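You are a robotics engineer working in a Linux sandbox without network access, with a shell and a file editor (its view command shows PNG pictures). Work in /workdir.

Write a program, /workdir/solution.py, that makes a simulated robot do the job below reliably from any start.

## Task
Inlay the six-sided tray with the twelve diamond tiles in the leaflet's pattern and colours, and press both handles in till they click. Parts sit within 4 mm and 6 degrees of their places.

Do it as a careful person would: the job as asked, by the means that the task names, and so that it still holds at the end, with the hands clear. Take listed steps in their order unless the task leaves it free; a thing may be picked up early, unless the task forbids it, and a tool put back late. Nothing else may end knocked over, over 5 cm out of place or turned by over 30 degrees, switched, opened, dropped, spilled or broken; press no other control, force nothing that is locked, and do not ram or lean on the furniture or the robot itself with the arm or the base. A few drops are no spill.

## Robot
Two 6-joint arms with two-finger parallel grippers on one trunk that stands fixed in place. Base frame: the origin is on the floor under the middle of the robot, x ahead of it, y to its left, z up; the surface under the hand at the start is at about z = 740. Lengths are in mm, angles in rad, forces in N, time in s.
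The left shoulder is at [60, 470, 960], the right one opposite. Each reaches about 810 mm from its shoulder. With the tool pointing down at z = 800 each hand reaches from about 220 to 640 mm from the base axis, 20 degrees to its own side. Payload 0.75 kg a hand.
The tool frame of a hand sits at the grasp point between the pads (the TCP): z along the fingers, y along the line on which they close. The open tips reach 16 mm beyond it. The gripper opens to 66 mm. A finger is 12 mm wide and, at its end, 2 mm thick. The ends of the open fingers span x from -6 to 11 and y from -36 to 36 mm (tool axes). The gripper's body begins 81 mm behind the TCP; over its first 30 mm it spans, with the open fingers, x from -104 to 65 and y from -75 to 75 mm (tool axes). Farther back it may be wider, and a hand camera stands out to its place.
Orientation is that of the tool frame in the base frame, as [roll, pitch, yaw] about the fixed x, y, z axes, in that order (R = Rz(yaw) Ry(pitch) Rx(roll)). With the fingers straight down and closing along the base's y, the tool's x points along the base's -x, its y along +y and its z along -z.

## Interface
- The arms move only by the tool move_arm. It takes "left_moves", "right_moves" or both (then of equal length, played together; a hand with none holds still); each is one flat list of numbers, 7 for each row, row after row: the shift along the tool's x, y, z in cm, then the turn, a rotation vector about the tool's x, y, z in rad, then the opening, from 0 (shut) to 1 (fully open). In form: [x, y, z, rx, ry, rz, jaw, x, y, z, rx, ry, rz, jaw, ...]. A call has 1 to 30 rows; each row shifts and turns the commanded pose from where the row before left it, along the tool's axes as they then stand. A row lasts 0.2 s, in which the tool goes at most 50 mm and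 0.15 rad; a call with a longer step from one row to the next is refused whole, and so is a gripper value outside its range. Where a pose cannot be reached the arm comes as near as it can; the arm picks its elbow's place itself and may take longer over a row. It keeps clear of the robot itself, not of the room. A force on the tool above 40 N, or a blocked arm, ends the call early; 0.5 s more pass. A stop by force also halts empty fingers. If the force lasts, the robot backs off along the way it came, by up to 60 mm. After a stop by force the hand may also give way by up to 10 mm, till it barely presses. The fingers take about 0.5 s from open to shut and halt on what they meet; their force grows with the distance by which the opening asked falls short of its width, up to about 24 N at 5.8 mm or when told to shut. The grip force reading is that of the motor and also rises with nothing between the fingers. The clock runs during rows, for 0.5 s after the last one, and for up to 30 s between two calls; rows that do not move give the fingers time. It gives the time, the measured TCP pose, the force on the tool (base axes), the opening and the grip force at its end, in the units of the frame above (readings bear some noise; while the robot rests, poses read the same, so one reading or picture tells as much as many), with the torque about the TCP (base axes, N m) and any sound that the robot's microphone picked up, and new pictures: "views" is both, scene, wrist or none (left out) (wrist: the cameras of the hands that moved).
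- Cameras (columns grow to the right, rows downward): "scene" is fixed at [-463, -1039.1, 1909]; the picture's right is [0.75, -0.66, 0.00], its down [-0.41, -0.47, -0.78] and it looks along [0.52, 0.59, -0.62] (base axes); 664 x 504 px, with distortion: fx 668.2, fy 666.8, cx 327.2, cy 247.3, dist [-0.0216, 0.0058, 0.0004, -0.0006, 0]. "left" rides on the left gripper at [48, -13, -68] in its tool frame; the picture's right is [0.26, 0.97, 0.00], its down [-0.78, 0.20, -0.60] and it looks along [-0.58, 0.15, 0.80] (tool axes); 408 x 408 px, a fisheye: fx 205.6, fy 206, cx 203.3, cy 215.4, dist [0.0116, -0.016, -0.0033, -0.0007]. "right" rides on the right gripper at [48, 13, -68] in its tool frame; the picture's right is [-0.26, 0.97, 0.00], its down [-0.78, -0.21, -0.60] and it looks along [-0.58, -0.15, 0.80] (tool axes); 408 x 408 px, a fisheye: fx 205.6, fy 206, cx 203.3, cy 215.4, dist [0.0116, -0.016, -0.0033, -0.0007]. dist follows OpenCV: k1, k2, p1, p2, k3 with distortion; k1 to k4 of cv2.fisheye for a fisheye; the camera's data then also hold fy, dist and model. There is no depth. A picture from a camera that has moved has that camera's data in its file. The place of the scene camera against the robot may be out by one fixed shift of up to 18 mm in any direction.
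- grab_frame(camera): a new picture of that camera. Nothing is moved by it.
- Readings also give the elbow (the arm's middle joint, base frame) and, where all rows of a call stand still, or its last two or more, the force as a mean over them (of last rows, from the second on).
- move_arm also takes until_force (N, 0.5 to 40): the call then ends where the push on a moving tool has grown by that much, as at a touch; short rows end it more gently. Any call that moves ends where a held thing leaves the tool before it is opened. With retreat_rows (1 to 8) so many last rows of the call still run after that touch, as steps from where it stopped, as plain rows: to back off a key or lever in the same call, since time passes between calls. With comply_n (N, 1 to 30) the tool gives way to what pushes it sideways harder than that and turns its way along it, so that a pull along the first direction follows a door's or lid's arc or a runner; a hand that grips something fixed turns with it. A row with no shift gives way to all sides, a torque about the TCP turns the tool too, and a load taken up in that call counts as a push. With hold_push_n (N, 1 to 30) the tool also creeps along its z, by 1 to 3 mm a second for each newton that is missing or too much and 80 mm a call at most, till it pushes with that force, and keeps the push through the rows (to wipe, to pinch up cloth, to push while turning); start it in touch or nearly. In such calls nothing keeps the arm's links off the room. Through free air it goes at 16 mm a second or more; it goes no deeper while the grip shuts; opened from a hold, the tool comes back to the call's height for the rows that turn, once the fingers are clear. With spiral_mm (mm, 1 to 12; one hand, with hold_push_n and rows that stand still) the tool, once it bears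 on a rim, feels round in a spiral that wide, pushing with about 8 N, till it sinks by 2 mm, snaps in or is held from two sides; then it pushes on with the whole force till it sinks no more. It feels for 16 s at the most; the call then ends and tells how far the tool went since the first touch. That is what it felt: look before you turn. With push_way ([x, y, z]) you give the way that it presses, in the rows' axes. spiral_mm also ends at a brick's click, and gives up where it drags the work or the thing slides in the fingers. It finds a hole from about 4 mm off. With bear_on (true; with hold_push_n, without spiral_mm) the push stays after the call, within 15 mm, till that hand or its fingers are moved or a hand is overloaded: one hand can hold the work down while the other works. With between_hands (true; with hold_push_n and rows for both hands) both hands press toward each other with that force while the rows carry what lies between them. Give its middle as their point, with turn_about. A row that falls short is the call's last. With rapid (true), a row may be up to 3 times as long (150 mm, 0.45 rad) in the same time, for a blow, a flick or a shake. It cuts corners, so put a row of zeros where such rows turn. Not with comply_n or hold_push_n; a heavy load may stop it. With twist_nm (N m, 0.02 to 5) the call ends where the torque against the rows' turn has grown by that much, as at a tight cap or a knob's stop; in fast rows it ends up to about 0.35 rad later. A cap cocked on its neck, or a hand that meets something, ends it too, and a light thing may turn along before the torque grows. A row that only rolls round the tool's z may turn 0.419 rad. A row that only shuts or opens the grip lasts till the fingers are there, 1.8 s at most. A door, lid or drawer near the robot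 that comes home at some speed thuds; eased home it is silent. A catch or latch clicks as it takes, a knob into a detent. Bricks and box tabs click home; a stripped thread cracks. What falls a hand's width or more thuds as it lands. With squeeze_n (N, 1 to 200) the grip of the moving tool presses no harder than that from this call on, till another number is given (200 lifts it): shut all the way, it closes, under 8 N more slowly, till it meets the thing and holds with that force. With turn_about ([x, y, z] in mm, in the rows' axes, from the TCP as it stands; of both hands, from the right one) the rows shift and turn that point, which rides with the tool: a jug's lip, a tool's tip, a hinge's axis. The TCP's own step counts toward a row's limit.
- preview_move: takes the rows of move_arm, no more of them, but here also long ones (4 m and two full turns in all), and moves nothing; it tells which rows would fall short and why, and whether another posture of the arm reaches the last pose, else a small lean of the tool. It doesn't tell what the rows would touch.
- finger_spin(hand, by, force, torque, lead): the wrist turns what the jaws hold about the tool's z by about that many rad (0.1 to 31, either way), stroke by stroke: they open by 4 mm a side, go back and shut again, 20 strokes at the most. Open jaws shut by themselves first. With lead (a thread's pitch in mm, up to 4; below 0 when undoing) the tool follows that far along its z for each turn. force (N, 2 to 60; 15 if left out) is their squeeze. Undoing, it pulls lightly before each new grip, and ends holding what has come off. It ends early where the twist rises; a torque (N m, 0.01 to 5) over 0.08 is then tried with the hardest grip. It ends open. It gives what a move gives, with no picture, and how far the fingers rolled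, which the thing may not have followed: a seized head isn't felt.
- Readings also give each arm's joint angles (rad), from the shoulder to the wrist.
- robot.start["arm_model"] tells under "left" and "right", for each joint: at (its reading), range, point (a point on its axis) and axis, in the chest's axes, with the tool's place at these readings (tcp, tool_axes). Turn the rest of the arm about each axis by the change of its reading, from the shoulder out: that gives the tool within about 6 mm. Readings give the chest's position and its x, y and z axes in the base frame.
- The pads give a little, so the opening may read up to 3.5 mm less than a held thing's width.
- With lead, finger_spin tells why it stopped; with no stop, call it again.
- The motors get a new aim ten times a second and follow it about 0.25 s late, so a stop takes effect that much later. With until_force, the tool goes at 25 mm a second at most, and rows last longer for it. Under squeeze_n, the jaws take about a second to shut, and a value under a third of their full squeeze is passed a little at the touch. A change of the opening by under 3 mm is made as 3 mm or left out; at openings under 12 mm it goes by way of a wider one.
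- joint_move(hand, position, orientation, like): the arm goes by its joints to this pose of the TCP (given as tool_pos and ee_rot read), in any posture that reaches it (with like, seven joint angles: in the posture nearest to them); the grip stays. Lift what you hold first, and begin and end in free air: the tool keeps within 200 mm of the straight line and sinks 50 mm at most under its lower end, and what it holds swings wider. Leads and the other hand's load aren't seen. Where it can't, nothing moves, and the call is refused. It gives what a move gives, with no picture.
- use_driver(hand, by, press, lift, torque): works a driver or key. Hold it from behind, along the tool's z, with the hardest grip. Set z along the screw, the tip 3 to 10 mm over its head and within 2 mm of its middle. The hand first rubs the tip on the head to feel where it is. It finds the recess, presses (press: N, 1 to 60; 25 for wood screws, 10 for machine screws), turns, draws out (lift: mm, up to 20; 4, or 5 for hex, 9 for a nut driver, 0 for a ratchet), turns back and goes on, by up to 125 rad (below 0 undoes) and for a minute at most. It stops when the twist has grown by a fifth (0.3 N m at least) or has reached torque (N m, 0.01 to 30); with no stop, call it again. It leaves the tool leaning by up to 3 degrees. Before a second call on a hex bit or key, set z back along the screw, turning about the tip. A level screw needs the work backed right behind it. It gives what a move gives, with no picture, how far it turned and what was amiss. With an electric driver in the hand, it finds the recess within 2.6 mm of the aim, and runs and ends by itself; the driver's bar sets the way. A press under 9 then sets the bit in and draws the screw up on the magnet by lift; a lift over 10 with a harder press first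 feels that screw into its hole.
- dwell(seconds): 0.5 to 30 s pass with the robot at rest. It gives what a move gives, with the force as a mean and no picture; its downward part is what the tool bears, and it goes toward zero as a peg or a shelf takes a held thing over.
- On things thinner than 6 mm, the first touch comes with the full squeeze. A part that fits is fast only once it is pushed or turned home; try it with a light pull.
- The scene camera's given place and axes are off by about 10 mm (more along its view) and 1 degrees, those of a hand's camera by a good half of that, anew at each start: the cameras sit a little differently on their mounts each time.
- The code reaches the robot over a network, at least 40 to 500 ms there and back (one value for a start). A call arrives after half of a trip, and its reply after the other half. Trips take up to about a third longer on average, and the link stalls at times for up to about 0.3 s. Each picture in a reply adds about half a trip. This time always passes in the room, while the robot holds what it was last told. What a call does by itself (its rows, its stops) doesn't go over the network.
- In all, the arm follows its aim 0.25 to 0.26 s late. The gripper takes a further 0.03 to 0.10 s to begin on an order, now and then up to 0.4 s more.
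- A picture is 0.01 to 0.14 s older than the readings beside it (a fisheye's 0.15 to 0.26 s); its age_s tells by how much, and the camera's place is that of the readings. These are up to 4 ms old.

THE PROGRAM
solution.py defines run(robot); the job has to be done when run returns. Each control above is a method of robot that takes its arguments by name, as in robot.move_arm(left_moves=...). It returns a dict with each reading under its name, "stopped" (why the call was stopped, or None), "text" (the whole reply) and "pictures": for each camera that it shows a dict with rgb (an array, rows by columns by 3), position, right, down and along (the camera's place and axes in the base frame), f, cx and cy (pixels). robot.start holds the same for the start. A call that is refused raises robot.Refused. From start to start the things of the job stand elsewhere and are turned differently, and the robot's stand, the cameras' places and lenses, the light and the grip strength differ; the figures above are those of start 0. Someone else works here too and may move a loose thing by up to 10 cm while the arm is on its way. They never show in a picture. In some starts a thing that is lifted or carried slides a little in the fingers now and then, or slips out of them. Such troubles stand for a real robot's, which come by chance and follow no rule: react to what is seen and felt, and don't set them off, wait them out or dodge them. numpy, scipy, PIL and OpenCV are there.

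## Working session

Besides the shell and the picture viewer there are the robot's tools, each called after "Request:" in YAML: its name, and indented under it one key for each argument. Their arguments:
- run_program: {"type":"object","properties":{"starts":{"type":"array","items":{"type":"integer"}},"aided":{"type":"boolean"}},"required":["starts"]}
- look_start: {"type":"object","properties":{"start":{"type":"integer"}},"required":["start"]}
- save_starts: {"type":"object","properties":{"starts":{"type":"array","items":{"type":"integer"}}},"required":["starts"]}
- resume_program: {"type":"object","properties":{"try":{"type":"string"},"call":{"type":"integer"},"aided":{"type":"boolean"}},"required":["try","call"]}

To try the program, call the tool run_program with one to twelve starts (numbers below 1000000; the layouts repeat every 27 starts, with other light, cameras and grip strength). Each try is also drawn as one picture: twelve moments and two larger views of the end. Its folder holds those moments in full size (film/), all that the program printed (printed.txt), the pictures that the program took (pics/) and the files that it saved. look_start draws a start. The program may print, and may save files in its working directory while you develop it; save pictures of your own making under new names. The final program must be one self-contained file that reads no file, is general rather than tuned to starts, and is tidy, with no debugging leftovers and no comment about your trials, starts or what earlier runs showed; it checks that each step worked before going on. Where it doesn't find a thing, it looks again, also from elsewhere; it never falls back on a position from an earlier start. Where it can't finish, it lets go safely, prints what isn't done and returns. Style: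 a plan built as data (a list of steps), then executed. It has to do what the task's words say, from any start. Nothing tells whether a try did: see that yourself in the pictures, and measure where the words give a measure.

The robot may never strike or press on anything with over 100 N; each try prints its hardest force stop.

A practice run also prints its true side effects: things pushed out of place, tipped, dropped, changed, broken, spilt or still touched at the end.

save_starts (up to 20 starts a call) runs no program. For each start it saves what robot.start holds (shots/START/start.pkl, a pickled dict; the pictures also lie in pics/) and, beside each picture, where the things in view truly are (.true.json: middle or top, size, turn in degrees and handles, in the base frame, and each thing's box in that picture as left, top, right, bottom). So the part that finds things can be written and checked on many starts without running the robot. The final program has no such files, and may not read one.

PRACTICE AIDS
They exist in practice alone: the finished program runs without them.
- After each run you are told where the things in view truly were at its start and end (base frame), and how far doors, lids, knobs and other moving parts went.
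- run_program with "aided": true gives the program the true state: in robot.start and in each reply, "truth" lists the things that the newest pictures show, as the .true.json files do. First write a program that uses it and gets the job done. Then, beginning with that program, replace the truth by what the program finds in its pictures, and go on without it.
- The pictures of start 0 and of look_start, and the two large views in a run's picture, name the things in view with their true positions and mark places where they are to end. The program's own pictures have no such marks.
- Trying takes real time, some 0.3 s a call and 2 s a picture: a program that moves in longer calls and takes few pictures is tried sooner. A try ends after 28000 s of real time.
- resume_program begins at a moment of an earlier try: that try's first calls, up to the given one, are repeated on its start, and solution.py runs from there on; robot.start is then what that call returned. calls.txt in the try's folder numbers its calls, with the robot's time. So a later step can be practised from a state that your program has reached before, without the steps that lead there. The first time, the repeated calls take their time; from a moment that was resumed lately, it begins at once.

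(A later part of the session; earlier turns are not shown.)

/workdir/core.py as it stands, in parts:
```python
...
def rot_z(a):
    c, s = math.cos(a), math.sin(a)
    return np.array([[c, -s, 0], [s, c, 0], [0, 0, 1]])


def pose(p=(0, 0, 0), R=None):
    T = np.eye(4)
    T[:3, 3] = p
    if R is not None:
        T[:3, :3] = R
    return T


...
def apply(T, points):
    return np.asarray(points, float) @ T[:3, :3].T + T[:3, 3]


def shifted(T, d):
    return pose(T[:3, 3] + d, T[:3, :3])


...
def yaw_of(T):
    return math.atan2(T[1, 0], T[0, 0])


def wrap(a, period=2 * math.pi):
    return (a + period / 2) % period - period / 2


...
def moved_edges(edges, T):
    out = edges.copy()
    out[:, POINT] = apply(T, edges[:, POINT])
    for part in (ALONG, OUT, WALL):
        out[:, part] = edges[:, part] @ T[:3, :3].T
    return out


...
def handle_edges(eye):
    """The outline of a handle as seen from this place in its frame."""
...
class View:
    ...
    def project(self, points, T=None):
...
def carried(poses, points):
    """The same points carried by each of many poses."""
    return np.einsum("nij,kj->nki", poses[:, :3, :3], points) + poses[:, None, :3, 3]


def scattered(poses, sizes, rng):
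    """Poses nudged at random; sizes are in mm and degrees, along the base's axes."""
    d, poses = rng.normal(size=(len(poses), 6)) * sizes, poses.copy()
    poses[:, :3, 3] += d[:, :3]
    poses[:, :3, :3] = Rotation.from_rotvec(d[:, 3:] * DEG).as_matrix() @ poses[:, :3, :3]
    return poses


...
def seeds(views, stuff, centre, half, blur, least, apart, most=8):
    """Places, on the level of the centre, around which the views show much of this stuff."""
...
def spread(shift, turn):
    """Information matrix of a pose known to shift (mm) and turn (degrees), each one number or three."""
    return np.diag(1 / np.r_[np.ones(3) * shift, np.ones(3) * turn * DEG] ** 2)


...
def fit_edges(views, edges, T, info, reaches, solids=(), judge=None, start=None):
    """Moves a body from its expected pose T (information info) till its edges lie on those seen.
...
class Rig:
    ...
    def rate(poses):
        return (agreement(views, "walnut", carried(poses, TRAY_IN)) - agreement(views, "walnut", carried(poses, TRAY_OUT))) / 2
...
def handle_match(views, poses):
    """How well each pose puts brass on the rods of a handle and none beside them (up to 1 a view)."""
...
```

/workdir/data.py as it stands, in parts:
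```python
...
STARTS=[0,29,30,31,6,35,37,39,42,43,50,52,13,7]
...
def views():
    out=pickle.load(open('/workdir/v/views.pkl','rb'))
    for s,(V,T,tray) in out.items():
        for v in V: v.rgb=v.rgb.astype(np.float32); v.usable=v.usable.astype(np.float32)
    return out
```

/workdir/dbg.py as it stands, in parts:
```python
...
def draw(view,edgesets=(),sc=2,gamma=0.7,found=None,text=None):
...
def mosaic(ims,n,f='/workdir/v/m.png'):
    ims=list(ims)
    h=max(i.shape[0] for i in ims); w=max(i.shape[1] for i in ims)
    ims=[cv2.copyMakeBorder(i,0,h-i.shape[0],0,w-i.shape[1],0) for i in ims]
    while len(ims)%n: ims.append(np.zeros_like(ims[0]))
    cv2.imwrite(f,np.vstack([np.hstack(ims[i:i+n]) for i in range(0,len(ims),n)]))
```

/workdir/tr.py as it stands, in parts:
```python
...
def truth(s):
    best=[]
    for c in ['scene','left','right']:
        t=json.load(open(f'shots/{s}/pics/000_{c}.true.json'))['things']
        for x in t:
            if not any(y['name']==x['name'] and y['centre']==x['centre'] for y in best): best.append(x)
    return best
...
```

```bash
cd /workdir && cat src/e_arm.py src/f_find.py
```

```text
# ---------------------------------------------------------------- driving the arms

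JOINT_SIGN = {"left": np.array([-1, 1, 1, -1, 1, -1]), "right": np.ones(6)}
CAMERA_MOUNT = {"left": pose((43.5, -12.65, -68.0), rot((-0.5448, -0.4189, 1.2639))),
                "right": pose((43.5, 12.6, -67.5), rot((-0.4491, -0.5835, 1.7592)))}
# A joint rests off its command by its sag under load, and trails it by its friction.
JOINT_SAG = np.array([0, 22, 9, 0, 1.5, 0]) / 1000
JOINT_TRAIL = np.array([4.5, 12, 6, 2, 2.5, 4]) / 1000
JOINT_SLACK = np.array([0.6, 0.8, 1.2, 1.5, 1.5, 3.0]) / 1000       # misses too small to chase

# The errors of an arm's readings: of its joints, of the hand on the wrist, of the shoulder's
# place, and a remainder at the hand that holds only near the present posture.
JOINTS, HAND, BASE, LOCAL = (slice(k, k + 6) for k in range(0, 24, 6))
ERROR_SIZE = np.r_[np.array([1.5, 0.8, 0.8, 3, 2, 2]) * DEG, [1.5] * 3, [0.6 * DEG] * 3,
                   [4] * 3, [1.2 * DEG] * 3, [0.9] * 3, [0.3 * DEG] * 3]
FINGERTIP_OFFSET = np.array([3.8, 0, -0.5, 0, 0, 0])


class Trouble(Exception):
    """A step did not work out."""


class Arm:
    """One arm, steered by its joints so that their friction can be allowed for."""

    def __init__(self, rig, hand, first):
        self.rig, self.hand, self.side = rig, hand, SIDE[hand]
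        self.part = slice(first, first + len(ERROR_SIZE))
        self.mount, self.tint = CAMERA_MOUNT[hand], None
        self.sag, self.trail, self.way = JOINT_SAG.copy(), JOINT_TRAIL.copy(), np.zeros(6)
        self.jaw, self.sent, self.synced = JAW_OPEN, None, False
        self.q = self.read_joints()

    def reading(self, name):
        return self.rig.now[f"{self.hand}_{name}"]

    def read_joints(self):
        """The joint readings, sharpened by the reading of the tool's pose."""
        q = np.array(self.reading("joint angles"))[[0, 1, 3, 4, 5, 6]] * JOINT_SIGN[self.hand]
        read = pose(self.reading("tool_pos"), Rotation.from_euler("xyz", self.reading("ee_rot")).as_matrix())
        scale = 1 / np.r_[[0.25] * 3, [0.0007] * 3]
        J = jacobian(self.hand, q) * scale[:, None]
        return q + np.linalg.solve(J.T @ J + np.eye(6) / 0.0005 ** 2, J.T @ (offset(read, forward(self.hand, q)) * scale))

    def note_readings(self):
        q = self.read_joints()
        self.rig.fade(slice(self.part.start + LOCAL.start, self.part.stop), ERROR_SIZE[LOCAL],
                      math.exp(-np.linalg.norm(q - self.q) / 0.6))
        self.q = q

    def errors(self):
        """The joints' errors, and those of the base and the hand as transforms."""
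        x, at = self.rig.state[self.part], pose(shoulder(self.hand))
        return x[JOINTS], nudged(at, x[BASE]) @ inv(at), nudged(np.eye(4), x[HAND] + x[LOCAL] + FINGERTIP_OFFSET)

    def tool(self, q=None):
        """Where the hand truly is at these joint readings."""
        joints, base, hand = self.errors()
        return base @ forward(self.hand, (self.q if q is None else q) + joints) @ hand

    def solver(self):
        """A function that gives the joint readings at which the hand truly has a pose."""
        joints, base, hand = self.errors()
        base, hand = inv(base), inv(hand)

        def solve(T):
            q = inverse(self.hand, base @ T @ hand)
            return None if q is None else q - joints
        return solve

    def error_effect(self, point):
        """The nudge about a point that each of the arm's errors gives to what the hand carries."""
        def about(centre, axes):
            return np.block([[axes, np.cross(axes.T, point - centre).T], [np.zeros((3, 3)), axes]])
        T = self.tool()
        at_hand = about(T[:3, 3], T[:3, :3])
        return np.hstack([jacobian(self.hand, self.q, point), at_hand, about(shoulder(self.hand), np.eye(3)), at_hand])

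    def sync(self, q):
        """Goes to a posture in free air by a call that makes the commanded pose known."""
        self.sent = q - self.sag
        T = forward(self.hand, self.sent)
        self.rig.call("joint_move", hand=self.hand, position=T[:3, 3].tolist(),
                      orientation=Rotation.from_matrix(T[:3, :3]).as_euler("xyz").tolist(),
                      like=np.insert(self.sent * JOINT_SIGN[self.hand], 2, 0).tolist())
        self.synced = True

    def path_to(self, goal, pace):
        """Postures, one a row, that ease the hand to the goal with its height changing evenly."""
        start, end = forward(self.hand, self.q), forward(self.hand, goal)
        length = max(np.linalg.norm(end[:3, 3] - start[:3, 3]), 330 * np.abs(goal - self.q).max())
        count, path = math.ceil(1.5 * length / pace) + 1, []
        for t in np.arange(1, count + 1) / count:
            t = t * t * (3 - 2 * t)
            q = self.q + t * (goal - self.q)
            T = forward(self.hand, q)
            T[2, 3] = start[2, 3] + t * (end[2, 3] - start[2, 3])
            level = inverse(self.hand, T)
            path.append(level if level is not None and np.abs(level - q).max() < 0.35 else q)
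        return path

    def rows_along(self, path):
        """The rows that lead the joints through these postures, each pushed by its lag."""
        rows, last, self.way = [], self.q.copy(), np.zeros(6)
        for q in path:
            turning = np.abs(q - last) > JOINT_SLACK
            self.way[turning] = np.sign(q - last)[turning]
            last[turning] = q[turning]
            command = q - self.sag + self.way * self.trail
            T, end = forward(self.hand, self.sent), forward(self.hand, command)
            turn = rotvec(T[:3, :3].T @ end[:3, :3])
            count = math.ceil(max(np.linalg.norm(end[:3, 3] - T[:3, 3]) / 48, np.linalg.norm(turn) / 0.145, 1))
            for k in range(count):
                axes = T[:3, :3] @ rot(turn * k / count)
                rows.append([*(axes.T @ (end[:3, 3] - T[:3, 3]) / (10 * count)), *(turn / count), self.jaw / JAW_OPEN])
            self.sent = command
        return rows

    def still_row(self):
        return [0, 0, 0, 0, 0, 0, self.jaw / JAW_OPEN]

    def learn_lag(self, earlier_way, moved):
        """Takes up how the joints just driven came to rest; turning back tells of their friction."""
        miss = (self.q - self.sent - self.sag + self.way * self.trail) * np.abs(self.way)
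        turned_back = (self.way * earlier_way < 0) & (moved < 0.1)
        self.sag += np.where(turned_back, 0.4, 0.75) * miss
        self.trail = np.clip(self.trail - 0.2 * turned_back * self.way * miss, 0.5 * JOINT_TRAIL, 1.6 * JOINT_TRAIL)

    def go(self, T, pace=30.0, within=None, free=True):
        """Moves the hand to a true pose; with within (mm) it keeps correcting till it is that near."""
        for _ in range(6 if within else 1):
            self.rig.move({self: T}, pace, free)
            miss = offset(T, self.tool())
            if within and np.linalg.norm(np.r_[miss[:3], 60 * miss[3:]]) < within:
                break
            pace = min(pace, 6.0)
        return miss

    def set_jaw(self, width, **options):
        self.jaw = float(np.clip(width, 0, JAW_OPEN))
        self.rig.play({self: [self.still_row()] * 2}, **options)
        return self.reading("width")

    def look(self):
        """A new picture from the hand's camera, without the parts that the hand takes up."""
        reply = self.rig.play({self: [self.still_row()]}, views="wrist")
        view = View(reply["pictures"].get(self.hand) or self.rig.robot.grab_frame(camera=self.hand)["pictures"][self.hand])
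        view.arm, view.q, view.width = self, self.q.copy(), self.reading("width")
        self.frame(view)
        return view

    def frame(self, view):
        """Gives a view its pose and its mask by what is now known of the arm."""
        view.T, view.usable = self.tool(view.q) @ self.mount, view.lit.copy()
        view.usable[345:] = 0
        for part in both_fingers(FINGER_END, view.width) + both_fingers(FINGER_ROOT, view.width):
            view.cover(part, self.mount)


class Rig:
    """The robot, with a running estimate of its errors and of the tray's place (x, y, yaw)."""

    def __init__(self, robot):
        self.robot, self.now = robot, robot.start
        sizes = np.r_[np.zeros(3), ERROR_SIZE, ERROR_SIZE]
        self.state, self.doubt = np.zeros(len(sizes)), np.diag(sizes ** 2)
        self.arms = [Arm(self, hand, 3 + k * len(ERROR_SIZE)) for k, hand in enumerate(HANDS)]

    def fade(self, part, sizes, keep):
        self.state[part] *= keep
        self.doubt[part, :] *= keep
        self.doubt[:, part] *= keep
        self.doubt[part, part] += np.diag((1 - keep ** 2) * sizes ** 2)

    def call(self, name, **arguments):
        try:
            self.now = getattr(self.robot, name)(**arguments)
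        except self.robot.Refused as refusal:
            raise Trouble(f"a move was refused: {refusal}")
        for arm in self.arms:
            arm.note_readings()
        return self.now

    def play(self, rows, **options):
        """Plays rows, for one arm or both; a stop leaves the commanded poses unknown."""
        count = max(len(r) for r in rows.values())
        for first in range(0, count, 30):
            moves = {f"{arm.hand}_moves": np.ravel((r + [arm.still_row()] * count)[first:min(first + 30, count)]).tolist()
                     for arm, r in rows.items()}
            reply = self.call("move_arm", **moves, **options)
            if reply["stopped"]:
                for arm in rows:
                    arm.sent, arm.synced = arm.q - arm.sag, False
                raise Trouble(f"a move was stopped: {reply['stopped']}")
        return reply

    def move(self, targets, pace=30.0, free=True):
        """Moves hands to true poses, or postures. Lags are learnt only from free moves."""
        rows, before = {}, {}
        for arm, target in targets.items():
            goal = arm.solver()(target) if target.ndim == 2 else target
            if joint_room(goal) < -0.01:
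                raise Trouble(f"a pose is beyond the {arm.hand} arm's reach")
            before[arm] = arm.way.copy(), np.abs(goal - arm.q)
            rows[arm] = arm.rows_along(arm.path_to(goal, pace)) + [arm.still_row()]
        self.play(rows)
        for arm in targets if free else ():
            arm.learn_lag(*before[arm])

    @property
    def tray(self):
        x, y, yaw = self.state[:3]
        return flat_pose(x, y, BOARD_TOP, yaw)

    def unsettle_tray(self, shift, turn):
        self.doubt[:3, :3] += np.diag(np.array([shift, shift, turn * DEG]) ** 2)

    def sighting(self, view):
        """How the tray's pose as a view gives it follows from the state, and how doubtful it is."""
        J = np.zeros((6, len(self.state)))
        J[[0, 1, 5], [0, 1, 2]] = 1
        J[:, view.arm.part] = -view.arm.error_effect(self.tray[:3, 3])
        return J, J @ self.doubt @ J.T + np.linalg.inv(spread(0.15, 0.05))

    def learn_from(self, view, fit):
        """Takes up a fit of the tray that was made with the doubt that sighting gave."""
        J, doubt = self.sighting(view)
        gain = self.doubt @ J.T @ np.linalg.inv(doubt)
        self.state += gain @ offset(fit.T, self.tray)
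        self.doubt -= gain @ (doubt - np.linalg.inv(fit.info)) @ gain.T
        view.arm.frame(view)

# ---------------------------------------------------------------- finding things


def fit_mount(arm, views):
    """Finds where the camera sits on the hand from the dark outline of the open fingers."""
    nominal, edges = CAMERA_MOUNT[arm.hand], finger_edges(views[0].width)
    for view in views:
        view.T, view.usable = nominal, view.lit
    light = cv2.GaussianBlur(np.log(np.mean([view.rgb.mean(2) for view in views], 0) + 10), (0, 0), 1.5)
    shifts = np.array(list(itertools.product(np.arange(-18, 18.1, 1.5), repeat=3)))
    outside, inside = (view.sample(view.project(edges[::3, POINT] + way * edges[::3, OUT] + shifts[:, None]), light)
                       for way in (2.0, -1.0))
    best = shifts[np.argsort(-np.minimum(outside - inside, 0.9).sum(1))[:4]]
    fit = max((fit_edges(views, edges, np.eye(4), spread(8, 0.7), (5, 3, 2, 2), start=pose(shift)) for shift in best),
              key=lambda f: f.met)
    arm.mount = inv(fit.T) @ nominal
    for view in views:
        arm.frame(view)
    return fit


def fit_tray(rig, view, edges=TRAY_EDGES, solids=()):
    """Fits the tray in a view, from as many starts as the doubt about it calls for."""
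    tray, doubt = rig.tray, rig.sighting(view)[1]
    wide = math.sqrt(doubt[0, 0] + doubt[1, 1])
    pixels = 3 * wide * view.focal[0] / np.linalg.norm(view.T[:3, 3] - tray[:3, 3])
    reaches = [r for r in (16, 10, 6) if r < 1.6 * pixels] + [4, 2.5, 2]
    starts = [(0, 0, 0)] + [(wide * math.cos(a), wide * math.sin(a), 0) for a in np.arange(6) * 60 * DEG if wide > 4]
    return max((fit_edges([view], edges, tray, np.linalg.inv(doubt), reaches, start=shifted(tray, s),
                          solids=lambda T: [placed(solid, T) for solid in TRAY_SOLIDS] + list(solids))
                for s in starts), key=lambda f: f.met)


def grid_in(outline, step):
    """Points spread over a convex outline."""
    low, high = outline.min(0), outline.max(0)
    points = np.array(list(itertools.product(*(np.arange(a + (b - a) % step / 2, b, step) for a, b in zip(low, high)))))
    return points[(at_height(points, 0.5) @ prism(outline, 0, 1)[:, :3].T + prism(outline, 0, 1)[:, 3]).max(1) < 0]


def ring_of(outline, count):
    return np.vstack([np.linspace(a, b, count, endpoint=False) for a, b in zip(outline, np.roll(outline, -1, 0))])


TRAY_IN = at_height(np.vstack([ring_of(hexagon(106), 8), ring_of(hexagon(60), 3)]
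                              + [grid_in(rectangle(-50, 50, s * 117, s * 133), 12) for s in (1, -1)]), RIM_TOP)
TRAY_OUT = at_height(np.array([p for p in ring_of(hexagon(124), 9) if abs(p[1]) < 120]
                              + [(x, s * 147) for x in range(-50, 51, 12) for s in (1, -1)]), RIM_TOP / 2)
TILE_IN = at_height(np.vstack([ring_of(TILE_CORNERS * 0.85, 6), ring_of(TILE_CORNERS * 0.45, 2)]), 0)
TILE_OUT = at_height(ring_of(TILE_CORNERS * 1.22, 8), -3)


def spot_tray(views, centre, half):
    """The tray's rough pose by its dark wood, and how well it matches (0 to 1)."""
    def rate(poses):
        return (agreement(views, "walnut", carried(poses, TRAY_IN)) - agreement(views, "walnut", carried(poses, TRAY_OUT))) / 2
    starts = [pose(p - RIM_TOP * UP) for p in seeds(views, "walnut", centre + RIM_TOP * UP, half, 55, 0.25, 120, 3)]
    if not starts:
        return None, 0.0
    T, rating = search(rate, starts, (25, 25, 3, 1, 1, 5), 400, 12)
    return T, rating / len(views)


def tile_judge(colour, middle):
    """Takes a step for a tile's edge if what lies inside it is like the tile's face farther in."""
    def judge(view, edges, inner, outer):
        face = view.project(edges[:, POINT] + 0.3 * (middle(edges) - edges[:, POINT]))[:, None]
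        gap = np.log(view.sample(inner) + 12) - np.log(view.sample(face) + 12)
        light = gap.mean(2)
        unlike = (light / 0.3) ** 2 + ((gap - light[..., None]) ** 2).sum(2) / 0.14 ** 2
        return np.exp(-0.5 * unlike * view.sees(face)) * (0.75 + 0.25 * view.sample(inner, view.evidence(colour)))
    return judge


def tile_match(views, colour, poses):
    return (agreement(views, colour, carried(poses, TILE_IN)) - agreement(views, colour, carried(poses, TILE_OUT))) / 2


def fit_tile(views, colour, T, info, reaches=(6, 4, 2.5, 2), solids=(), start=None):
    middle = (T if start is None else start)[:3, 3]
    fit = fit_edges(views, TILE_EDGES, T, info, reaches, solids, tile_judge(colour, lambda edges: middle), start)
    return fit


BAR_SPINE = np.c_[np.linspace(-49, 49, 13), np.zeros((13, 2))]
POST_SPINE = np.array([(x, 0, -z) for x in (-HOLE_X, HOLE_X) for z in (11, 17, 23)], float)
COLLAR_SPINE = np.array([(x, 0, -28.5) for x in (-HOLE_X, HOLE_X)], float)
BAR_BEYOND = np.array([(s * (BAR_HALF + d), 0, 0) for s in (1, -1) for d in (3.5, 5)], float)


def handle_match(views, poses):
    """How well each pose puts brass on the rods of a handle and none beside them (up to 1 a view)."""
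    total = 0
    for view in views:
        def brass(points):
            return agreement([view], "brass", points)
        for spine, axis, radius, weight in ((BAR_SPINE, 0, BAR_RADIUS, 0.22), (POST_SPINE, 2, POST_RADIUS, 0.16),
                                            (COLLAR_SPINE, 2, 7.0, 0.07)):
            middle = carried(poses, spine)
            across = unit(np.cross(poses[:, None, :3, axis], middle - view.T[:3, 3]))
            total = total + weight * (brass(np.hstack([middle + k * (radius - 1.8) * across for k in (1, -1)]))
                                      - brass(np.hstack([middle + k * (radius + 2.5) * across for k in (1, -1)])))
        total = total - 0.1 * brass(carried(poses, BAR_BEYOND))
    return total


def handle_judge(view, edges, inner, outer):
    brass = view.evidence("brass")
    is_peg = ((edges[:, EDGE] > 0) & (edges[:, EDGE] % 3 == 0))[:, None]
    return np.where(is_peg, 0.8, 0.6 + 0.4 * view.sample(inner, brass)) * (0.6 - 0.4 * view.sample(outer, brass))


def handle_poses(place, yaws, rolls):
    return [pose(place, rot_z(yaw * DEG) @ rot([roll * DEG, 0, 0])) for yaw in yaws for roll in rolls]
```

```bash
cd /workdir && cat collect.py data.py t2.py t4.py dbg.py tr.py; ls runs; ls runs/010*
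```

```text
import sys,os,pickle
sys.path.insert(0,'/workdir')
from core import *
def viewpoint(arm,point,dist,headings=None,leans=(0,10,20,30,38)):
    solve=arm.solver(); d=np.array(point)-shoulder(arm.hand); radial=math.atan2(d[1],d[0])
    for lean in leans:
        for h in headings or [radial]:
            R=tool_axes(h,lean*DEG); T=pose(point-R@(arm.mount[:3,3]+dist*unit([-0.2,0,1])),R)
            if joint_room(solve(T))>0.06: return T
def run(robot):
    rig=Rig(robot); data=[]; np.set_printoptions(precision=2,suppress=True,linewidth=200)
    truth={}
    def upd(o):
        for t in o.get('truth',[]): truth[(t['name'],tuple(t['centre']))]=t
    upd(robot.start)
    def shot(arm,tag):
        v=arm.look(); upd(rig.now); data.append(dict(hand=arm.hand,tag=tag,q=arm.q.copy(),width=v.width,pic=rig.now['pictures'][arm.hand],truth=rig.now.get('truth')))
    park={a:pose([400,330*a.side,980],tool_axes(-20*a.side*DEG,0)) for a in rig.arms}
    for a in sorted(rig.arms,key=lambda a:-abs(a.tool()[1,3])): a.sync(a.solver()(park[a]))
    tx,ty,_=[t for t in truth.values() if 'tray' in t['name']][0]['centre']
    for a in rig.arms:
        s=a.side
        a.go(pose([430,s*150,1000],tool_axes(-30*s*DEG,10*DEG))); shot(a,'V0')
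        a.go(viewpoint(a,np.array([tx,ty+s*40,770]),230,[-60*s*DEG],(15,25,35))); shot(a,'V3')
        a.go(viewpoint(a,np.array([tx-60,ty+s*290,760]),310,[0.])); shot(a,'V1')
        a.go(viewpoint(a,np.array([tx+130,ty+s*310,760]),290,[0.],(20,30,38))); shot(a,'V2')
        mine=[t for t in truth.values() if (t['centre'][1]-ty)*s>0 and ('tile' in t['name'] or 'handle' in t['name'])]
        n=0
        for t in mine:
            c=np.array(t['centre'],float)
            if 'handle' in t['name']:
                for dist,hs in ((190,None),(150,[-35*s*DEG])):
                    T=viewpoint(a,c,dist,hs)
                    if T is not None: a.go(T); shot(a,'handle')
            elif t['tilt']>5:
                T=viewpoint(a,c,170)
                if T is not None: a.go(T); shot(a,'tilted')
            elif n<1 and t['centre'][0]<tx+20 and 'cream' in t['name']:
                for k in range(4):
                    h=(t['yaw']+90+[30,-30,210,150][k])*DEG; T=pose(c+[0,0,60],tool_axes(h,15*DEG))
                    if joint_room(a.solver()(T))>0.1:
                        n+=1; a.go(T); shot(a,'hover')
                        a.go(shifted(T,[0,0,-22]),10); shot(a,'hover')
                        a.go(shifted(T,[0,0,60]))
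                        break
        a.go(park[a])
    pickle.dump((data,list(truth.values()),robot.start['pictures']['scene']),open('data.pkl','wb'))
from dbg import *
import glob
def load(s):
    f=sorted(glob.glob(f'/workdir/runs/*_start{s}/data.pkl'),key=lambda f:f)
    for g in f[::-1]:
        d=pickle.load(open(g,'rb'))
        if isinstance(d,tuple) and len(d)==3: return d
STARTS=[0,29,30,31,6,35,37,39,42,43,50,52,13,7]
class FakeRobot:
    Refused=RuntimeError
    def __init__(s): s.start=pickle.load(open('/workdir/shots/0/start.pkl','rb'))
def setq(rig,arm,q):
    rig.fade(slice(arm.part.start+LOCAL.start,arm.part.stop),ERROR_SIZE[LOCAL],math.exp(-np.linalg.norm(q-arm.q)/0.6)); arm.q=q.copy()
def mkview(rig,d):
    arm=rig.arms[HANDS.index(d['hand'])]; v=View(d['pic']); v.arm,v.q,v.width,v.tag,v.truth=arm,d['q'],d['width'],d['tag'],d['truth']; setq(rig,arm,d['q']); arm.frame(v); return v
def tray_truth(T): return [t for t in T if 'tray' in t['name'] and 'leaf' not in t['name']][0]
def views():
    out=pickle.load(open('/workdir/v/views.pkl','rb'))
    for s,(V,T,tray) in out.items():
        for v in V: v.rgb=v.rgb.astype(np.float32); v.usable=v.usable.astype(np.float32)
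    return out
from data import *
import time,types
out={}
for s in STARTS:
    t0=time.time(); D,T,S=load(s); rig=Rig(FakeRobot()); c=tray_truth(T)['centre']; rig.state[:2]=c[:2]; rig.unsettle_tray(.5,.2)
    V=[]
    for a in rig.arms:
        vs=[mkview(rig,d) for d in D if d['hand']==a.hand and d['tag'] in('V0','V3','V1','V2')]
        f=fit_mount(a,vs); a.tint=board_tint(vs); print(s,a.hand,a.tint,end=' | ')
        Ts,r=spot_tray(vs[:1],np.array([520,25,755.]),(200,250)); print('V0 spot',(Ts[:2,3]-c[:2]).round(),round(r,2),end=' | ')
        for d in sorted([d for d in D if d['hand']==a.hand],key=lambda d:d['tag']!='V3'):
            v=mkview(rig,d)
            n=len(shown_edges(v,moved_edges(TRAY_EDGES,rig.tray)))
            if n>80:
                if d['tag']=='V3':
                    Ts,r=spot_tray([v],rig.tray[:3,3],(100,100)); print(round(r,2),end=' ')
                    f=max((fit_edges([v],TRAY_EDGES,rig.tray,np.linalg.inv(rig.sighting(v)[1]),rs,start=Ts,solids=lambda T:[placed(x,T) for x in TRAY_SOLIDS]) for rs in([10,6,4,2.5,2],[6,4,2.5,2])),key=lambda f:f.met)
                else: f=fit_tray(rig,v)
                e=offset(f.T,rig.tray)
                print(f"{d['tag'][:2]} {np.linalg.norm(e[:3]):.0f} {f.met}/{f.sought}",end='; ')
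                if f.share>.5: rig.learn_from(v,f); v.fit=f
            V.append(v)
        print()
    for v in V:
        if not hasattr(v,'fit'): 
            rig.state[v.arm.part][LOCAL]=0; v.arm.frame(v)
    out[s]=(V,T,rig.tray)
    for v in V: v.hand=v.arm.hand; v.mount=v.arm.mount; v.arm=types.SimpleNamespace(tint=v.arm.tint); v.rgb=v.rgb.astype(np.uint8); v.usable=v.usable.astype(np.uint8); v.lit=None; v.maps={}
pickle.dump(out,open('v/views.pkl','wb'))
from data import *
import time
A=views(); t0=time.time(); G=[];B=[]
for s,(V,T,tray) in A.items():
    vs=[v for v in V if v.tag[0]=='V']
    truth={(t['name'],tuple(t['centre'])):t for v in vs for t in v.truth if 'tile' in t['name']}.values()
    for col in('blue','green','cream'):
        c=tray[:3,3]+[10,0,12]; res=[]
        for p in seeds(vs,col,c,(250,530),12,0.4,35,10):
            near=sorted(vs,key=lambda v:-v.sees(v.project(TILE_OUT+p)).mean()/np.linalg.norm(v.T[:3,3]-p)**.7)[:2]
            Ts,r=search(lambda P:tile_match(near,col,P),[pose(p,rot_z(a*DEG)) for a in range(0,180,20)],(8,8,0,0,0,10),150,7)
            fs=[fit_tile([v],col,Ts,spread((4,4,2),(2,2,6))) for v in near]
            t=min([t for t in truth if col in t['name']],key=lambda t:np.linalg.norm(Ts[:2,3]-t['centre'][:2])); e=fs[0].T[:3,3]-t['centre']-[0,0,6]
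            row=(s,col,(Ts[:2,3]-tray[:2,3]).round(),round(r/2,2),[f'{f.met}/{f.sought}' for f in fs],e.round(1),round(wrap(yaw_of(fs[0].T)/DEG-t['yaw'],180),1),t['tilt'])
            (G if np.linalg.norm(e[:2])<20 else B).append(row); res.append(t['centre'] if np.linalg.norm(e[:2])<20 else None)
        for t in truth:
            if col in t['name'] and t['centre'] not in res: print('MISSED',s,t)
print(time.time()-t0,len(G),len(B))
for r in sorted(G,key=lambda r:r[3])[:22]: print('G',*r)
for r in sorted(B,key=lambda r:-r[3])[:12]: print('B',*r)
E=np.array([np.r_[r[5],r[6]] for r in G if r[7]<3]); print(np.median(E,0),E.std(0),np.abs(E).max(0))
from core import *
import pickle
np.set_printoptions(precision=2,suppress=True,linewidth=200)
def draw(view,edgesets=(),sc=2,gamma=0.7,found=None,text=None):
    im=(255*(np.clip(view.rgb[:,:,::-1],0,255)/255)**gamma).astype(np.uint8); im=cv2.resize(im,None,fx=sc,fy=sc,interpolation=cv2.INTER_CUBIC)
    if view.fisheye:
        m=cv2.resize(view.usable,None,fx=sc,fy=sc)<.5; im[m]=im[m]*0.6+np.array([60,0,40])
    cols=[(0,0,255),(255,0,255),(0,255,0),(255,255,0),(0,255,255)]
    for i,e in enumerate(edgesets):
        if len(e)==0: continue
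        for u in view.project(e[:,:3]):
            if np.abs(u).max()<2000: cv2.circle(im,tuple(np.round(((u+.5)*sc-.5)*16).astype(int)),12,cols[i%5],-1,cv2.LINE_AA,4)
    if text: cv2.putText(im,text,(3,16),0,0.55,(0,255,255),1)
    return im
def mosaic(ims,n,f='/workdir/v/m.png'):
    ims=list(ims)
    h=max(i.shape[0] for i in ims); w=max(i.shape[1] for i in ims)
    ims=[cv2.copyMakeBorder(i,0,h-i.shape[0],0,w-i.shape[1],0) for i in ims]
    while len(ims)%n: ims.append(np.zeros_like(ims[0]))
    cv2.imwrite(f,np.vstack([np.hstack(ims[i:i+n]) for i in range(0,len(ims),n)]))
import json,glob,pickle
def truth(s):
    best=[]
    for c in ['scene','left','right']:
        t=json.load(open(f'shots/{s}/pics/000_{c}.true.json'))['things']
        for x in t:
            if not any(y['name']==x['name'] and y['centre']==x['centre'] for y in best): best.append(x)
    return best
if __name__=='__main__':
  for s in range(30):
    T=truth(s)
    print('start',s,len(T),end=' ')
    for x in T:
        if 'tile' not in x['name']: print(x['name'].split()[-1],[int(v) for v in x['centre']],int(x['yaw']),x['tilt'],[int(v) for v in x['foot_top_z']],end=' | ')
    print()
    print('    ',' '.join(f"{x['name'][0]}({x['centre'][0]:.0f},{x['centre'][1]:.0f},{x['centre'][2]:.0f};{x['yaw']:.0f}{'/T%d'%x['tilt'] if x['tilt'] else ''})" for x in T if 'tile' in x['name']))
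002_start1
004_start9
005_start1
006_start7
007_start13
007_start20
007_start6
008_start0
008_start7
009_start20
010_start13
010_start29
010_start30
010_start31
010_start35
010_start37
010_start39
010_start42
010_start43
010_start50
010_start52
010_start6
runs/010_start13:
calls.txt
data.pkl
film
film.png
pics
printed.txt
solution.py

runs/010_start29:
calls.txt
data.pkl
film
film.png
pics
printed.txt
solution.py

runs/010_start30:
calls.txt
data.pkl
film
film.png
pics
printed.txt
solution.py

runs/010_start31:
calls.txt
data.pkl
film
film.png
pics
printed.txt
solution.py

runs/010_start35:
calls.txt
data.pkl
film
film.png
pics
printed.txt
solution.py

runs/010_start37:
calls.txt
data.pkl
film
film.png
pics
printed.txt
solution.py

runs/010_start39:
calls.txt
data.pkl
film
film.png
pics
printed.txt
solution.py

runs/010_start42:
calls.txt
data.pkl
film
film.png
pics
printed.txt
solution.py

runs/010_start43:
calls.txt
data.pkl
film
film.png
pics
printed.txt
solution.py

runs/010_start50:
calls.txt
data.pkl
film
film.png
pics
printed.txt
solution.py

runs/010_start52:
calls.txt
data.pkl
film
film.png
pics
printed.txt
solution.py

runs/010_start6:
calls.txt
data.pkl
film
film.png
pics
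printed.txt
solution.py
```

View /workdir/start0/pics/000_scene.png

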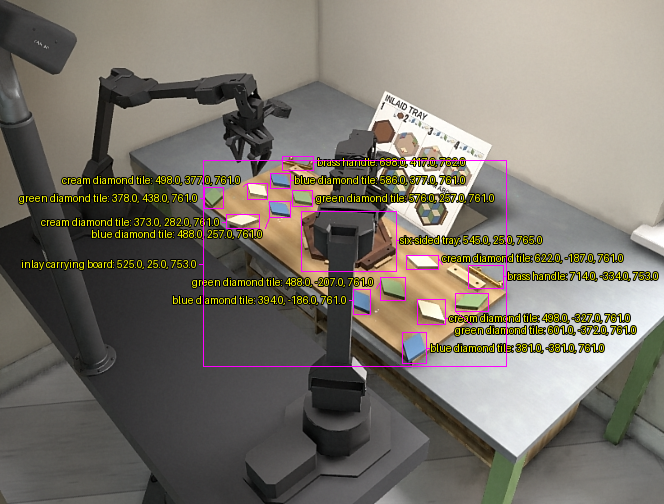

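```bash
cd /workdir && cat > tr2.py <<'E'
from tr import *
for s in range(27):
    T=truth(s); tr=[x for x in T if 'tray' in x['name'] and 'leaf' not in x['name']]
    c=tr[0]['centre'] if tr else [0,0,0]
    print(s,'tray',c[:2],'H',[( int(x['centre'][0]-c[0]),int(x['centre'][1]-c[1]),int(x['centre'][2]),int(x['yaw']),x['tilt']) for x in T if 'handle' in x['name']], 'tilted',[(x['name'][0],int(x['centre'][0]-c[0]),int(x['centre'][1]-c[1]),int(x['centre'][2]),x['tilt']) for x in T if 'tile' in x['name'] and x['tilt']>3], 'nt',sum('tile' in x['name'] for x in T), 'xmax',max(int(x['centre'][0]-c[0]) for x in T if 'tile' in x['name']))
E
python tr2.py; ls v | head -50; ls pics | head
```

```text
0 tray [545.0, 25.0] H [(153, 392, 762, -156, 91), (169, -359, 753, 0, 60)] tilted [] nt 12 xmax 77
1 tray [595.0, 25.0] H [(146, 257, 762, 125, 91), (113, -220, 762, -155, 91)] tilted [] nt 12 xmax 41
2 tray [495.0, -25.0] H [(192, 359, 747, 177, 91), (109, -216, 762, -17, 91)] tilted [('g', 44, -434, 760, 19)] nt 12 xmax 100
3 tray [595.0, 75.0] H [(115, 330, 781, 0, 0), (161, -293, 758, 2, 79)] tilted [] nt 12 xmax 41
4 tray [595.0, 25.0] H [(81, 370, 770, 48, 86), (100, -484, 747, -87, 91)] tilted [('b', -147, -442, 756, 26)] nt 12 xmax 41
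5 tray [545.0, -25.0] H [(186, 314, 747, -179, 91), (147, -260, 762, -139, 91)] tilted [] nt 12 xmax 59
6 tray [495.0, -25.0] H [(216, 399, 747, -12, 91), (124, -244, 762, -78, 91)] tilted [('c', -39, -436, 760, 18), ('g', 83, -435, 759, 21), ('b', -147, -439, 758, 18)] nt 12 xmax 83
7 tray [445.0, 125.0] H [(149, 263, 762, 151, 91), (171, -366, 754, -7, 63)] tilted [('c', 43, -435, 759, 36), ('b', 85, 440, 757, 26), ('b', -130, -434, 760, 39)] nt 12 xmax 85
8 tray [595.0, 75.0] H [(85, 217, 762, 176, 91), (162, -339, 756, 3, 128)] tilted [] nt 12 xmax 66
9 tray [495.0, 75.0] H [(126, 248, 762, -87, 91), (136, -375, 762, -40, 91)] tilted [] nt 12 xmax 55
10 tray [495.0, -25.0] H [(159, 375, 755, -58, 91), (115, -330, 781, 0, 0)] tilted [] nt 12 xmax 106
11 tray [495.0, 75.0] H [(185, 299, 747, -177, 91), (166, -358, 753, 0, 60)] tilted [] nt 12 xmax 64
12 tray [495.0, 75.0] H [(161, 323, 756, 0, 126), (142, -284, 778, 3, 0)] tilted [] nt 12 xmax 54
13 tray [495.0, 75.0] H [(164, 299, 757, 0, 72), (218, -338, 747, 7, 91)] tilted [('g', 48, -432, 761, 19)] nt 12 xmax 65
14 tray [495.0, -25.0] H [(184, 408, 747, 176, 91), (163, -292, 758, 7, 133)] tilted [('b', -146, -439, 758, 24)] nt 12 xmax 41
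15 tray [495.0, 75.0] H [(172, 297, 754, -3, 64), (150, -287, 758, -68, 85)] tilted [('c', -35, -446, 755, 22)] nt 12 xmax 85
16 tray [495.0, 75.0] H [(182, 297, 747, 179, 91), (-59, -442, 753, -91, 60)] tilted [] nt 12 xmax 151
17 tray [495.0, -75.0] H [(196, 282, 747, 171, 91), (165, -295, 756, 8, 128)] tilted [] nt 12 xmax 41
18 tray [495.0, -25.0] H [(162, 330, 756, 1, 126), (139, -379, 761, 69, 89)] tilted [] nt 12 xmax 69
19 tray [495.0, -25.0] H [(197, 354, 747, 180, 91), (29, -436, 756, -90, 126)] tilted [] nt 12 xmax 52
20 tray [495.0, 25.0] H [(220, 292, 747, -10, 91), (115, -330, 781, 0, 0)] tilted [] nt 12 xmax 138
21 tray [545.0, 25.0] H [(115, 330, 781, 0, 0), (147, -416, 762, 94, 91)] tilted [] nt 12 xmax 75
22 tray [495.0, 75.0] H [(166, 305, 755, 6, 123), (114, -210, 762, -167, 91)] tilted [('g', -140, 445, 756, 18), ('b', 105, 433, 760, 21)] nt 12 xmax 105
23 tray [495.0, -25.0] H [(154, 252, 757, 63, 77), (128, -395, 762, -59, 91)] tilted [('c', 167, -284, 757, 19)] nt 12 xmax 167
24 tray [595.0, -25.0] H [(115, 330, 781, 0, 0), (132, -391, 762, -64, 91)] tilted [('g', -140, 435, 760, 18)] nt 12 xmax 41
25 tray [545.0, -75.0] H [(142, 418, 753, 52, 60), (147, -435, 753, -31, 60)] tilted [] nt 12 xmax 98
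26 tray [495.0, -25.0] H [(169, 360, 754, 6, 63), (151, -382, 758, 56, 85)] tilted [] nt 12 xmax 53
cams.pkl
fing.pkl
j0.png
j2.png
j3.png
m.png
m1.png
m2.png
mount.pkl
views.pkl
```

```bash
cd /workdir && cat > t5.py <<'E'
from data import *
A=views(); ims=[]
for s in STARTS[:9]:
    V,T,tray=A[s]
    for v in [v for v in V if v.tag=='handle'][1::2]:
        t=min([t for t in v.truth if 'handle' in t['name']],key=lambda t:np.linalg.norm(t['centre']-v.T[:3,3]))
        u=v.project(np.array(t['centre'],float)); im=draw(v,sc=1.5,gamma=.8); x,y=(u*1.5).astype(int); x=np.clip(x,130,480); y=np.clip(y,110,500)
        im=im[y-110:y+110,x-130:x+130].copy(); cv2.putText(im,f"{s} y{t['yaw']} t{t['tilt']} z{t['centre'][2]}",(3,14),0,0.45,(0,0,255),1); ims.append(im)
mosaic(ims,6)
E
python t5.py
```

```text
(no output)
```

View /workdir/v/m.png

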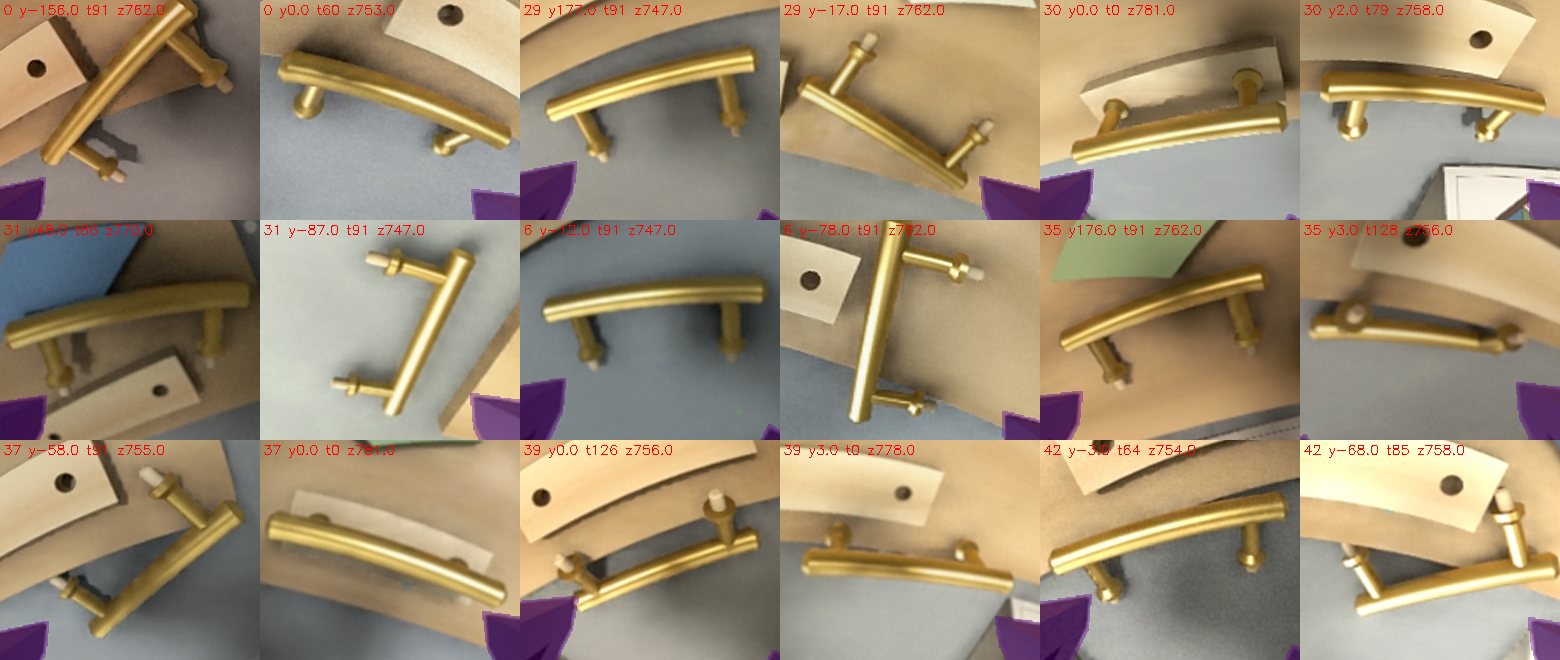

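```bash
cd /workdir && cat > t6.py <<'E'
from data import *
import time
def rod_points(rods, spacing=6.0):
    return np.vstack([np.c_[np.linspace(a,b,int(np.linalg.norm(b-a)/spacing)+2), np.full(int(np.linalg.norm(b-a)/spacing)+2,r)] for a,b,r in rods])
HB=rod_points(HANDLE_RODS,4)
def rested(poses,balls,board):
    p=carried(poses,balls[:,:3]); l=np.abs(apply(inv(board),p))[...,:2]-BOARD_HALF
    out=np.maximum(l.max(-1),0); r=balls[:,3]
    floor=np.where(out<=r,BOARD_TOP+np.sqrt(np.maximum(r**2-out**2,0)),TABLE_TOP+r)
    poses=poses.copy(); poses[:,2,3]+=(floor-p[...,2]).max(1); return poses
def search2(rate,starts,sizes,count=300,rounds=10,settle=None):
    rng,poses,sizes=np.random.default_rng(0),np.array(starts),np.array(sizes,float)
    for k in range(rounds):
        poses=np.vstack([poses,scattered(poses[np.arange(count)%len(poses)],sizes*0.75**k,rng)])
        if settle: poses=settle(poses)
        rating=rate(poses); order=np.argsort(-rating)[:max(3,count//(8+4*k))]; poses=poses[order]
    return poses[0],float(rating[order[0]])
def find_handle(vs,p,board):
    res=[]
    for roll in(0,60,90,125):
        st=[pose(p,rot_z(y*DEG)@rot([roll*DEG,0,0])) for y in range(0,360,12)]
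        T,r=search2(lambda P:handle_match(vs,P),st,(14,14,0,5,5,8),500,7,lambda P:rested(P,HB,board))
        res.append((r,T))
    res.sort(key=lambda x:-x[0])
    res=[search2(lambda P:handle_match(vs,P),[T],(3,3,3,6,6,3),300,9) for r,T in res[:2]]
    T,r=max(res,key=lambda x:x[1])
    return T,r/len(vs)
if __name__=='__main__':
  A=views(); ims=[]; t0=time.time()
  for s in STARTS:
    V,T,tray=A[s]; board=shifted(tray,[-20,0,0]); board[:3,:3]=np.eye(3)
    H=[v for v in V if v.tag=='handle']
    for hand in HANDS:
        vs=[v for v in H if v.hand==hand][:2]
        if not vs: continue
        t=min([t for v in vs for t in v.truth if 'handle' in t['name']],key=lambda t:np.linalg.norm(t['centre']-vs[0].T[:3,3]))
        sv=[v for v in V if v.tag[0]=='V' and v.hand==hand]
        ps=seeds(sv,'brass',tray[:3,3]+[30,SIDE[hand]*330,5],(270,220),18,0.05,80,3)
        d=[np.linalg.norm(p[:2]-t['centre'][:2]).round() for p in ps]
        Ts,r=find_handle(vs,ps[int(np.argmin(d))],board)
        f=fit_edges(vs[-1:],handle_edges,Ts,spread(2,4),(3,2,2),judge=handle_judge)
        c=apply(f.T,[0,0,-16.5]); c0=apply(Ts,[0,0,-16.5])
        print(s,hand,d,round(r,2),(c0-t['centre']).round(1),(c-t['centre']).round(1),f.met,f.sought,'tilt',round(math.acos(Ts[2,2])/DEG),round(math.acos(f.T[2,2])/DEG),t['tilt'],'yaw',round(wrap(yaw_of(f.T)/DEG-90-t['yaw'],180),1))
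        v=vs[-1]; u=v.project(c); im=draw(v,[moved_edges(handle_edges(apply(inv(f.T),v.T[:3,3])),f.T)],sc=1.5,gamma=.8); x,y=(u*1.5).astype(int); x=np.clip(x,130,480); y=np.clip(y,100,500)
        im=im[y-100:y+100,x-110:x+110].copy(); cv2.putText(im,f"{s}",(3,14),0,0.45,(0,0,255),1); ims.append(im)
  mosaic(ims,7); print(time.time()-t0)
E
python t6.py
```

```text
0 left [np.float64(22.0), np.float64(300.0), np.float64(101.0)] 0.87 [-1.2  1.4  0.4] [-0.6  2.   0.1] 151 197 tilt 85 88 91 yaw 1.0
0 right [np.float64(15.0), np.float64(77.0)] 0.88 [0.9 0.5 0.6] [0.7 1.  0.1] 134 157 tilt 61 61 60 yaw 0.1
29 left [np.float64(31.0), np.float64(77.0)] 0.93 [-0.6  1.2  2.1] [ 0.   1.4 -0.3] 141 188 tilt 90 89 91 yaw 0.3
29 right [np.float64(30.0), np.float64(58.0), np.float64(154.0)] 0.9 [-0.5 -0.8  1. ] [-0.1 -0.6  0.9] 107 201 tilt 97 97 91 yaw 0.3
30 left [np.float64(39.0), np.float64(48.0), np.float64(224.0)] 0.75 [-1.6  1.2 -0.2] [-1.4  1.   0.8] 139 160 tilt 1 1 0 yaw 0.5
30 right [np.float64(21.0), np.float64(93.0), np.float64(274.0)] 0.81 [-0.8  0.5  1.9] [-0.5  1.2  0.6] 127 160 tilt 77 77 79 yaw 0.5
31 left [np.float64(26.0), np.float64(54.0), np.float64(233.0)] 0.9 [ 2.8 -0.8  0.3] [ 2.4 -0.4  0.3] 123 178 tilt 79 80 86 yaw -69.8
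31 right [np.float64(36.0), np.float64(118.0), np.float64(199.0)] 0.63 [4.2 0.4 4. ] [4.3 0.8 2.8] 99 198 tilt 99 99 91 yaw -1.3
6 left [np.float64(39.0), np.float64(54.0)] 0.92 [-0.7  1.6 -4.1] [-0.7  1.4 -4.7] 160 188 tilt 89 89 91 yaw -1.0
6 right [np.float64(28.0), np.float64(57.0), np.float64(126.0)] 0.93 [ 1.4  1.7 -2.6] [ 1.7  0.8 -1.2] 122 199 tilt 90 92 91 yaw 0.2
35 left [np.float64(30.0), np.float64(54.0), np.float64(154.0)] 0.94 [-0.8 -1.4  1.8] [ 0.2 -2.3  1.1] 150 188 tilt 85 88 91 yaw -0.1
35 right [np.float64(20.0)] 0.64 [  2.8 -11.8   0.8] [  2.7 -11.8   0.7] 24 119 tilt 39 39 128 yaw 4.7
37 left [np.float64(24.0), np.float64(57.0)] 0.93 [ 1.3 -0.6  1.3] [ 1.7 -0.9 -0.6] 145 199 tilt 93 93 91 yaw 86.0
37 right [np.float64(42.0), np.float64(47.0)] 0.8 [ 0.5 -5.5 11.1] [-0.1 -6.1 10.7] 44 120 tilt 11 11 0 yaw -2.0
39 left [np.float64(21.0), np.float64(60.0), np.float64(242.0)] 0.78 [ 0.2 -0.6  1.6] [ 0.1  0.  -0.8] 96 164 tilt 130 129 126 yaw 0.4
39 right [np.float64(39.0), np.float64(53.0)] 0.71 [  5.5  -1.2 -11.2] [  5.5  -1.6 -11.3] 81 165 tilt 118 119 0 yaw -1.8
42 left [np.float64(24.0), np.float64(63.0)] 0.87 [ 1.5  0.9 -1.3] [ 2.2  0.2 -3.4] 118 174 tilt 65 66 64 yaw -4.3
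42 right [np.float64(23.0), np.float64(94.0)] 0.93 [0.5 1.9 2.4] [0.4 2.  1.2] 124 195 tilt 91 88 85 yaw -70.8
43 left [np.float64(35.0), np.float64(62.0), np.float64(232.0)] 0.92 [ 0.7 -2.4  0.9] [ 1.1 -2.5 -1. ] 163 192 tilt 90 91 91 yaw 0.1
43 right [np.float64(25.0), np.float64(59.0), np.float64(186.0)] 0.95 [-1.4 -1.5  1.3] [-1.2 -1.3 -0.3] 144 198 tilt 66 64 60 yaw -0.4
50 left [np.float64(23.0), np.float64(124.0), np.float64(62.0)] 0.9 [ 0.1 -2.1  2.7] [ 0.3 -2.4  3.1] 143 200 tilt 78 79 77 yaw 41.6
50 right [np.float64(22.0), np.float64(65.0), np.float64(100.0)] 0.89 [-0.6 -1.2 -3.7] [-0.7 -0.6 -4.3] 123 206 tilt 95 96 91 yaw -0.5
52 left [np.float64(16.0)] 0.86 [-3.4  2.4 -1.7] [-3.3  2.1 -2.1] 155 188 tilt 61 60 60 yaw 0.1
52 right [np.float64(20.0), np.float64(65.0)] 0.7 [-0.1 -1.6  2.7] [-1.  -1.4  1.6] 99 176 tilt 58 57 60 yaw -0.5
13 left [np.float64(17.0), np.float64(211.0), np.float64(91.0)] 0.85 [-0.  -0.8  1.5] [ 0.1 -0.3  0.7] 119 182 tilt 73 72 72 yaw -0.3
13 right [np.float64(32.0), np.float64(106.0), np.float64(60.0)] 0.92 [-1.3 -0.6 -1.4] [-1.5 -0.4 -1.4] 141 182 tilt 91 91 91 yaw 1.0
7 left [np.float64(20.0), np.float64(112.0), np.float64(65.0)] 0.88 [ 1.3 -0.6  1.4] [ 2.4 -0.6  1.3] 135 199 tilt 95 94 91 yaw -1.1
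7 right [np.float64(22.0), np.float64(87.0)] 0.83 [ 0.2 -0.9 -0.1] [ 0.9 -1.3 -1.7] 100 182 tilt 66 66 63 yaw -4.0
18.97523021697998
```

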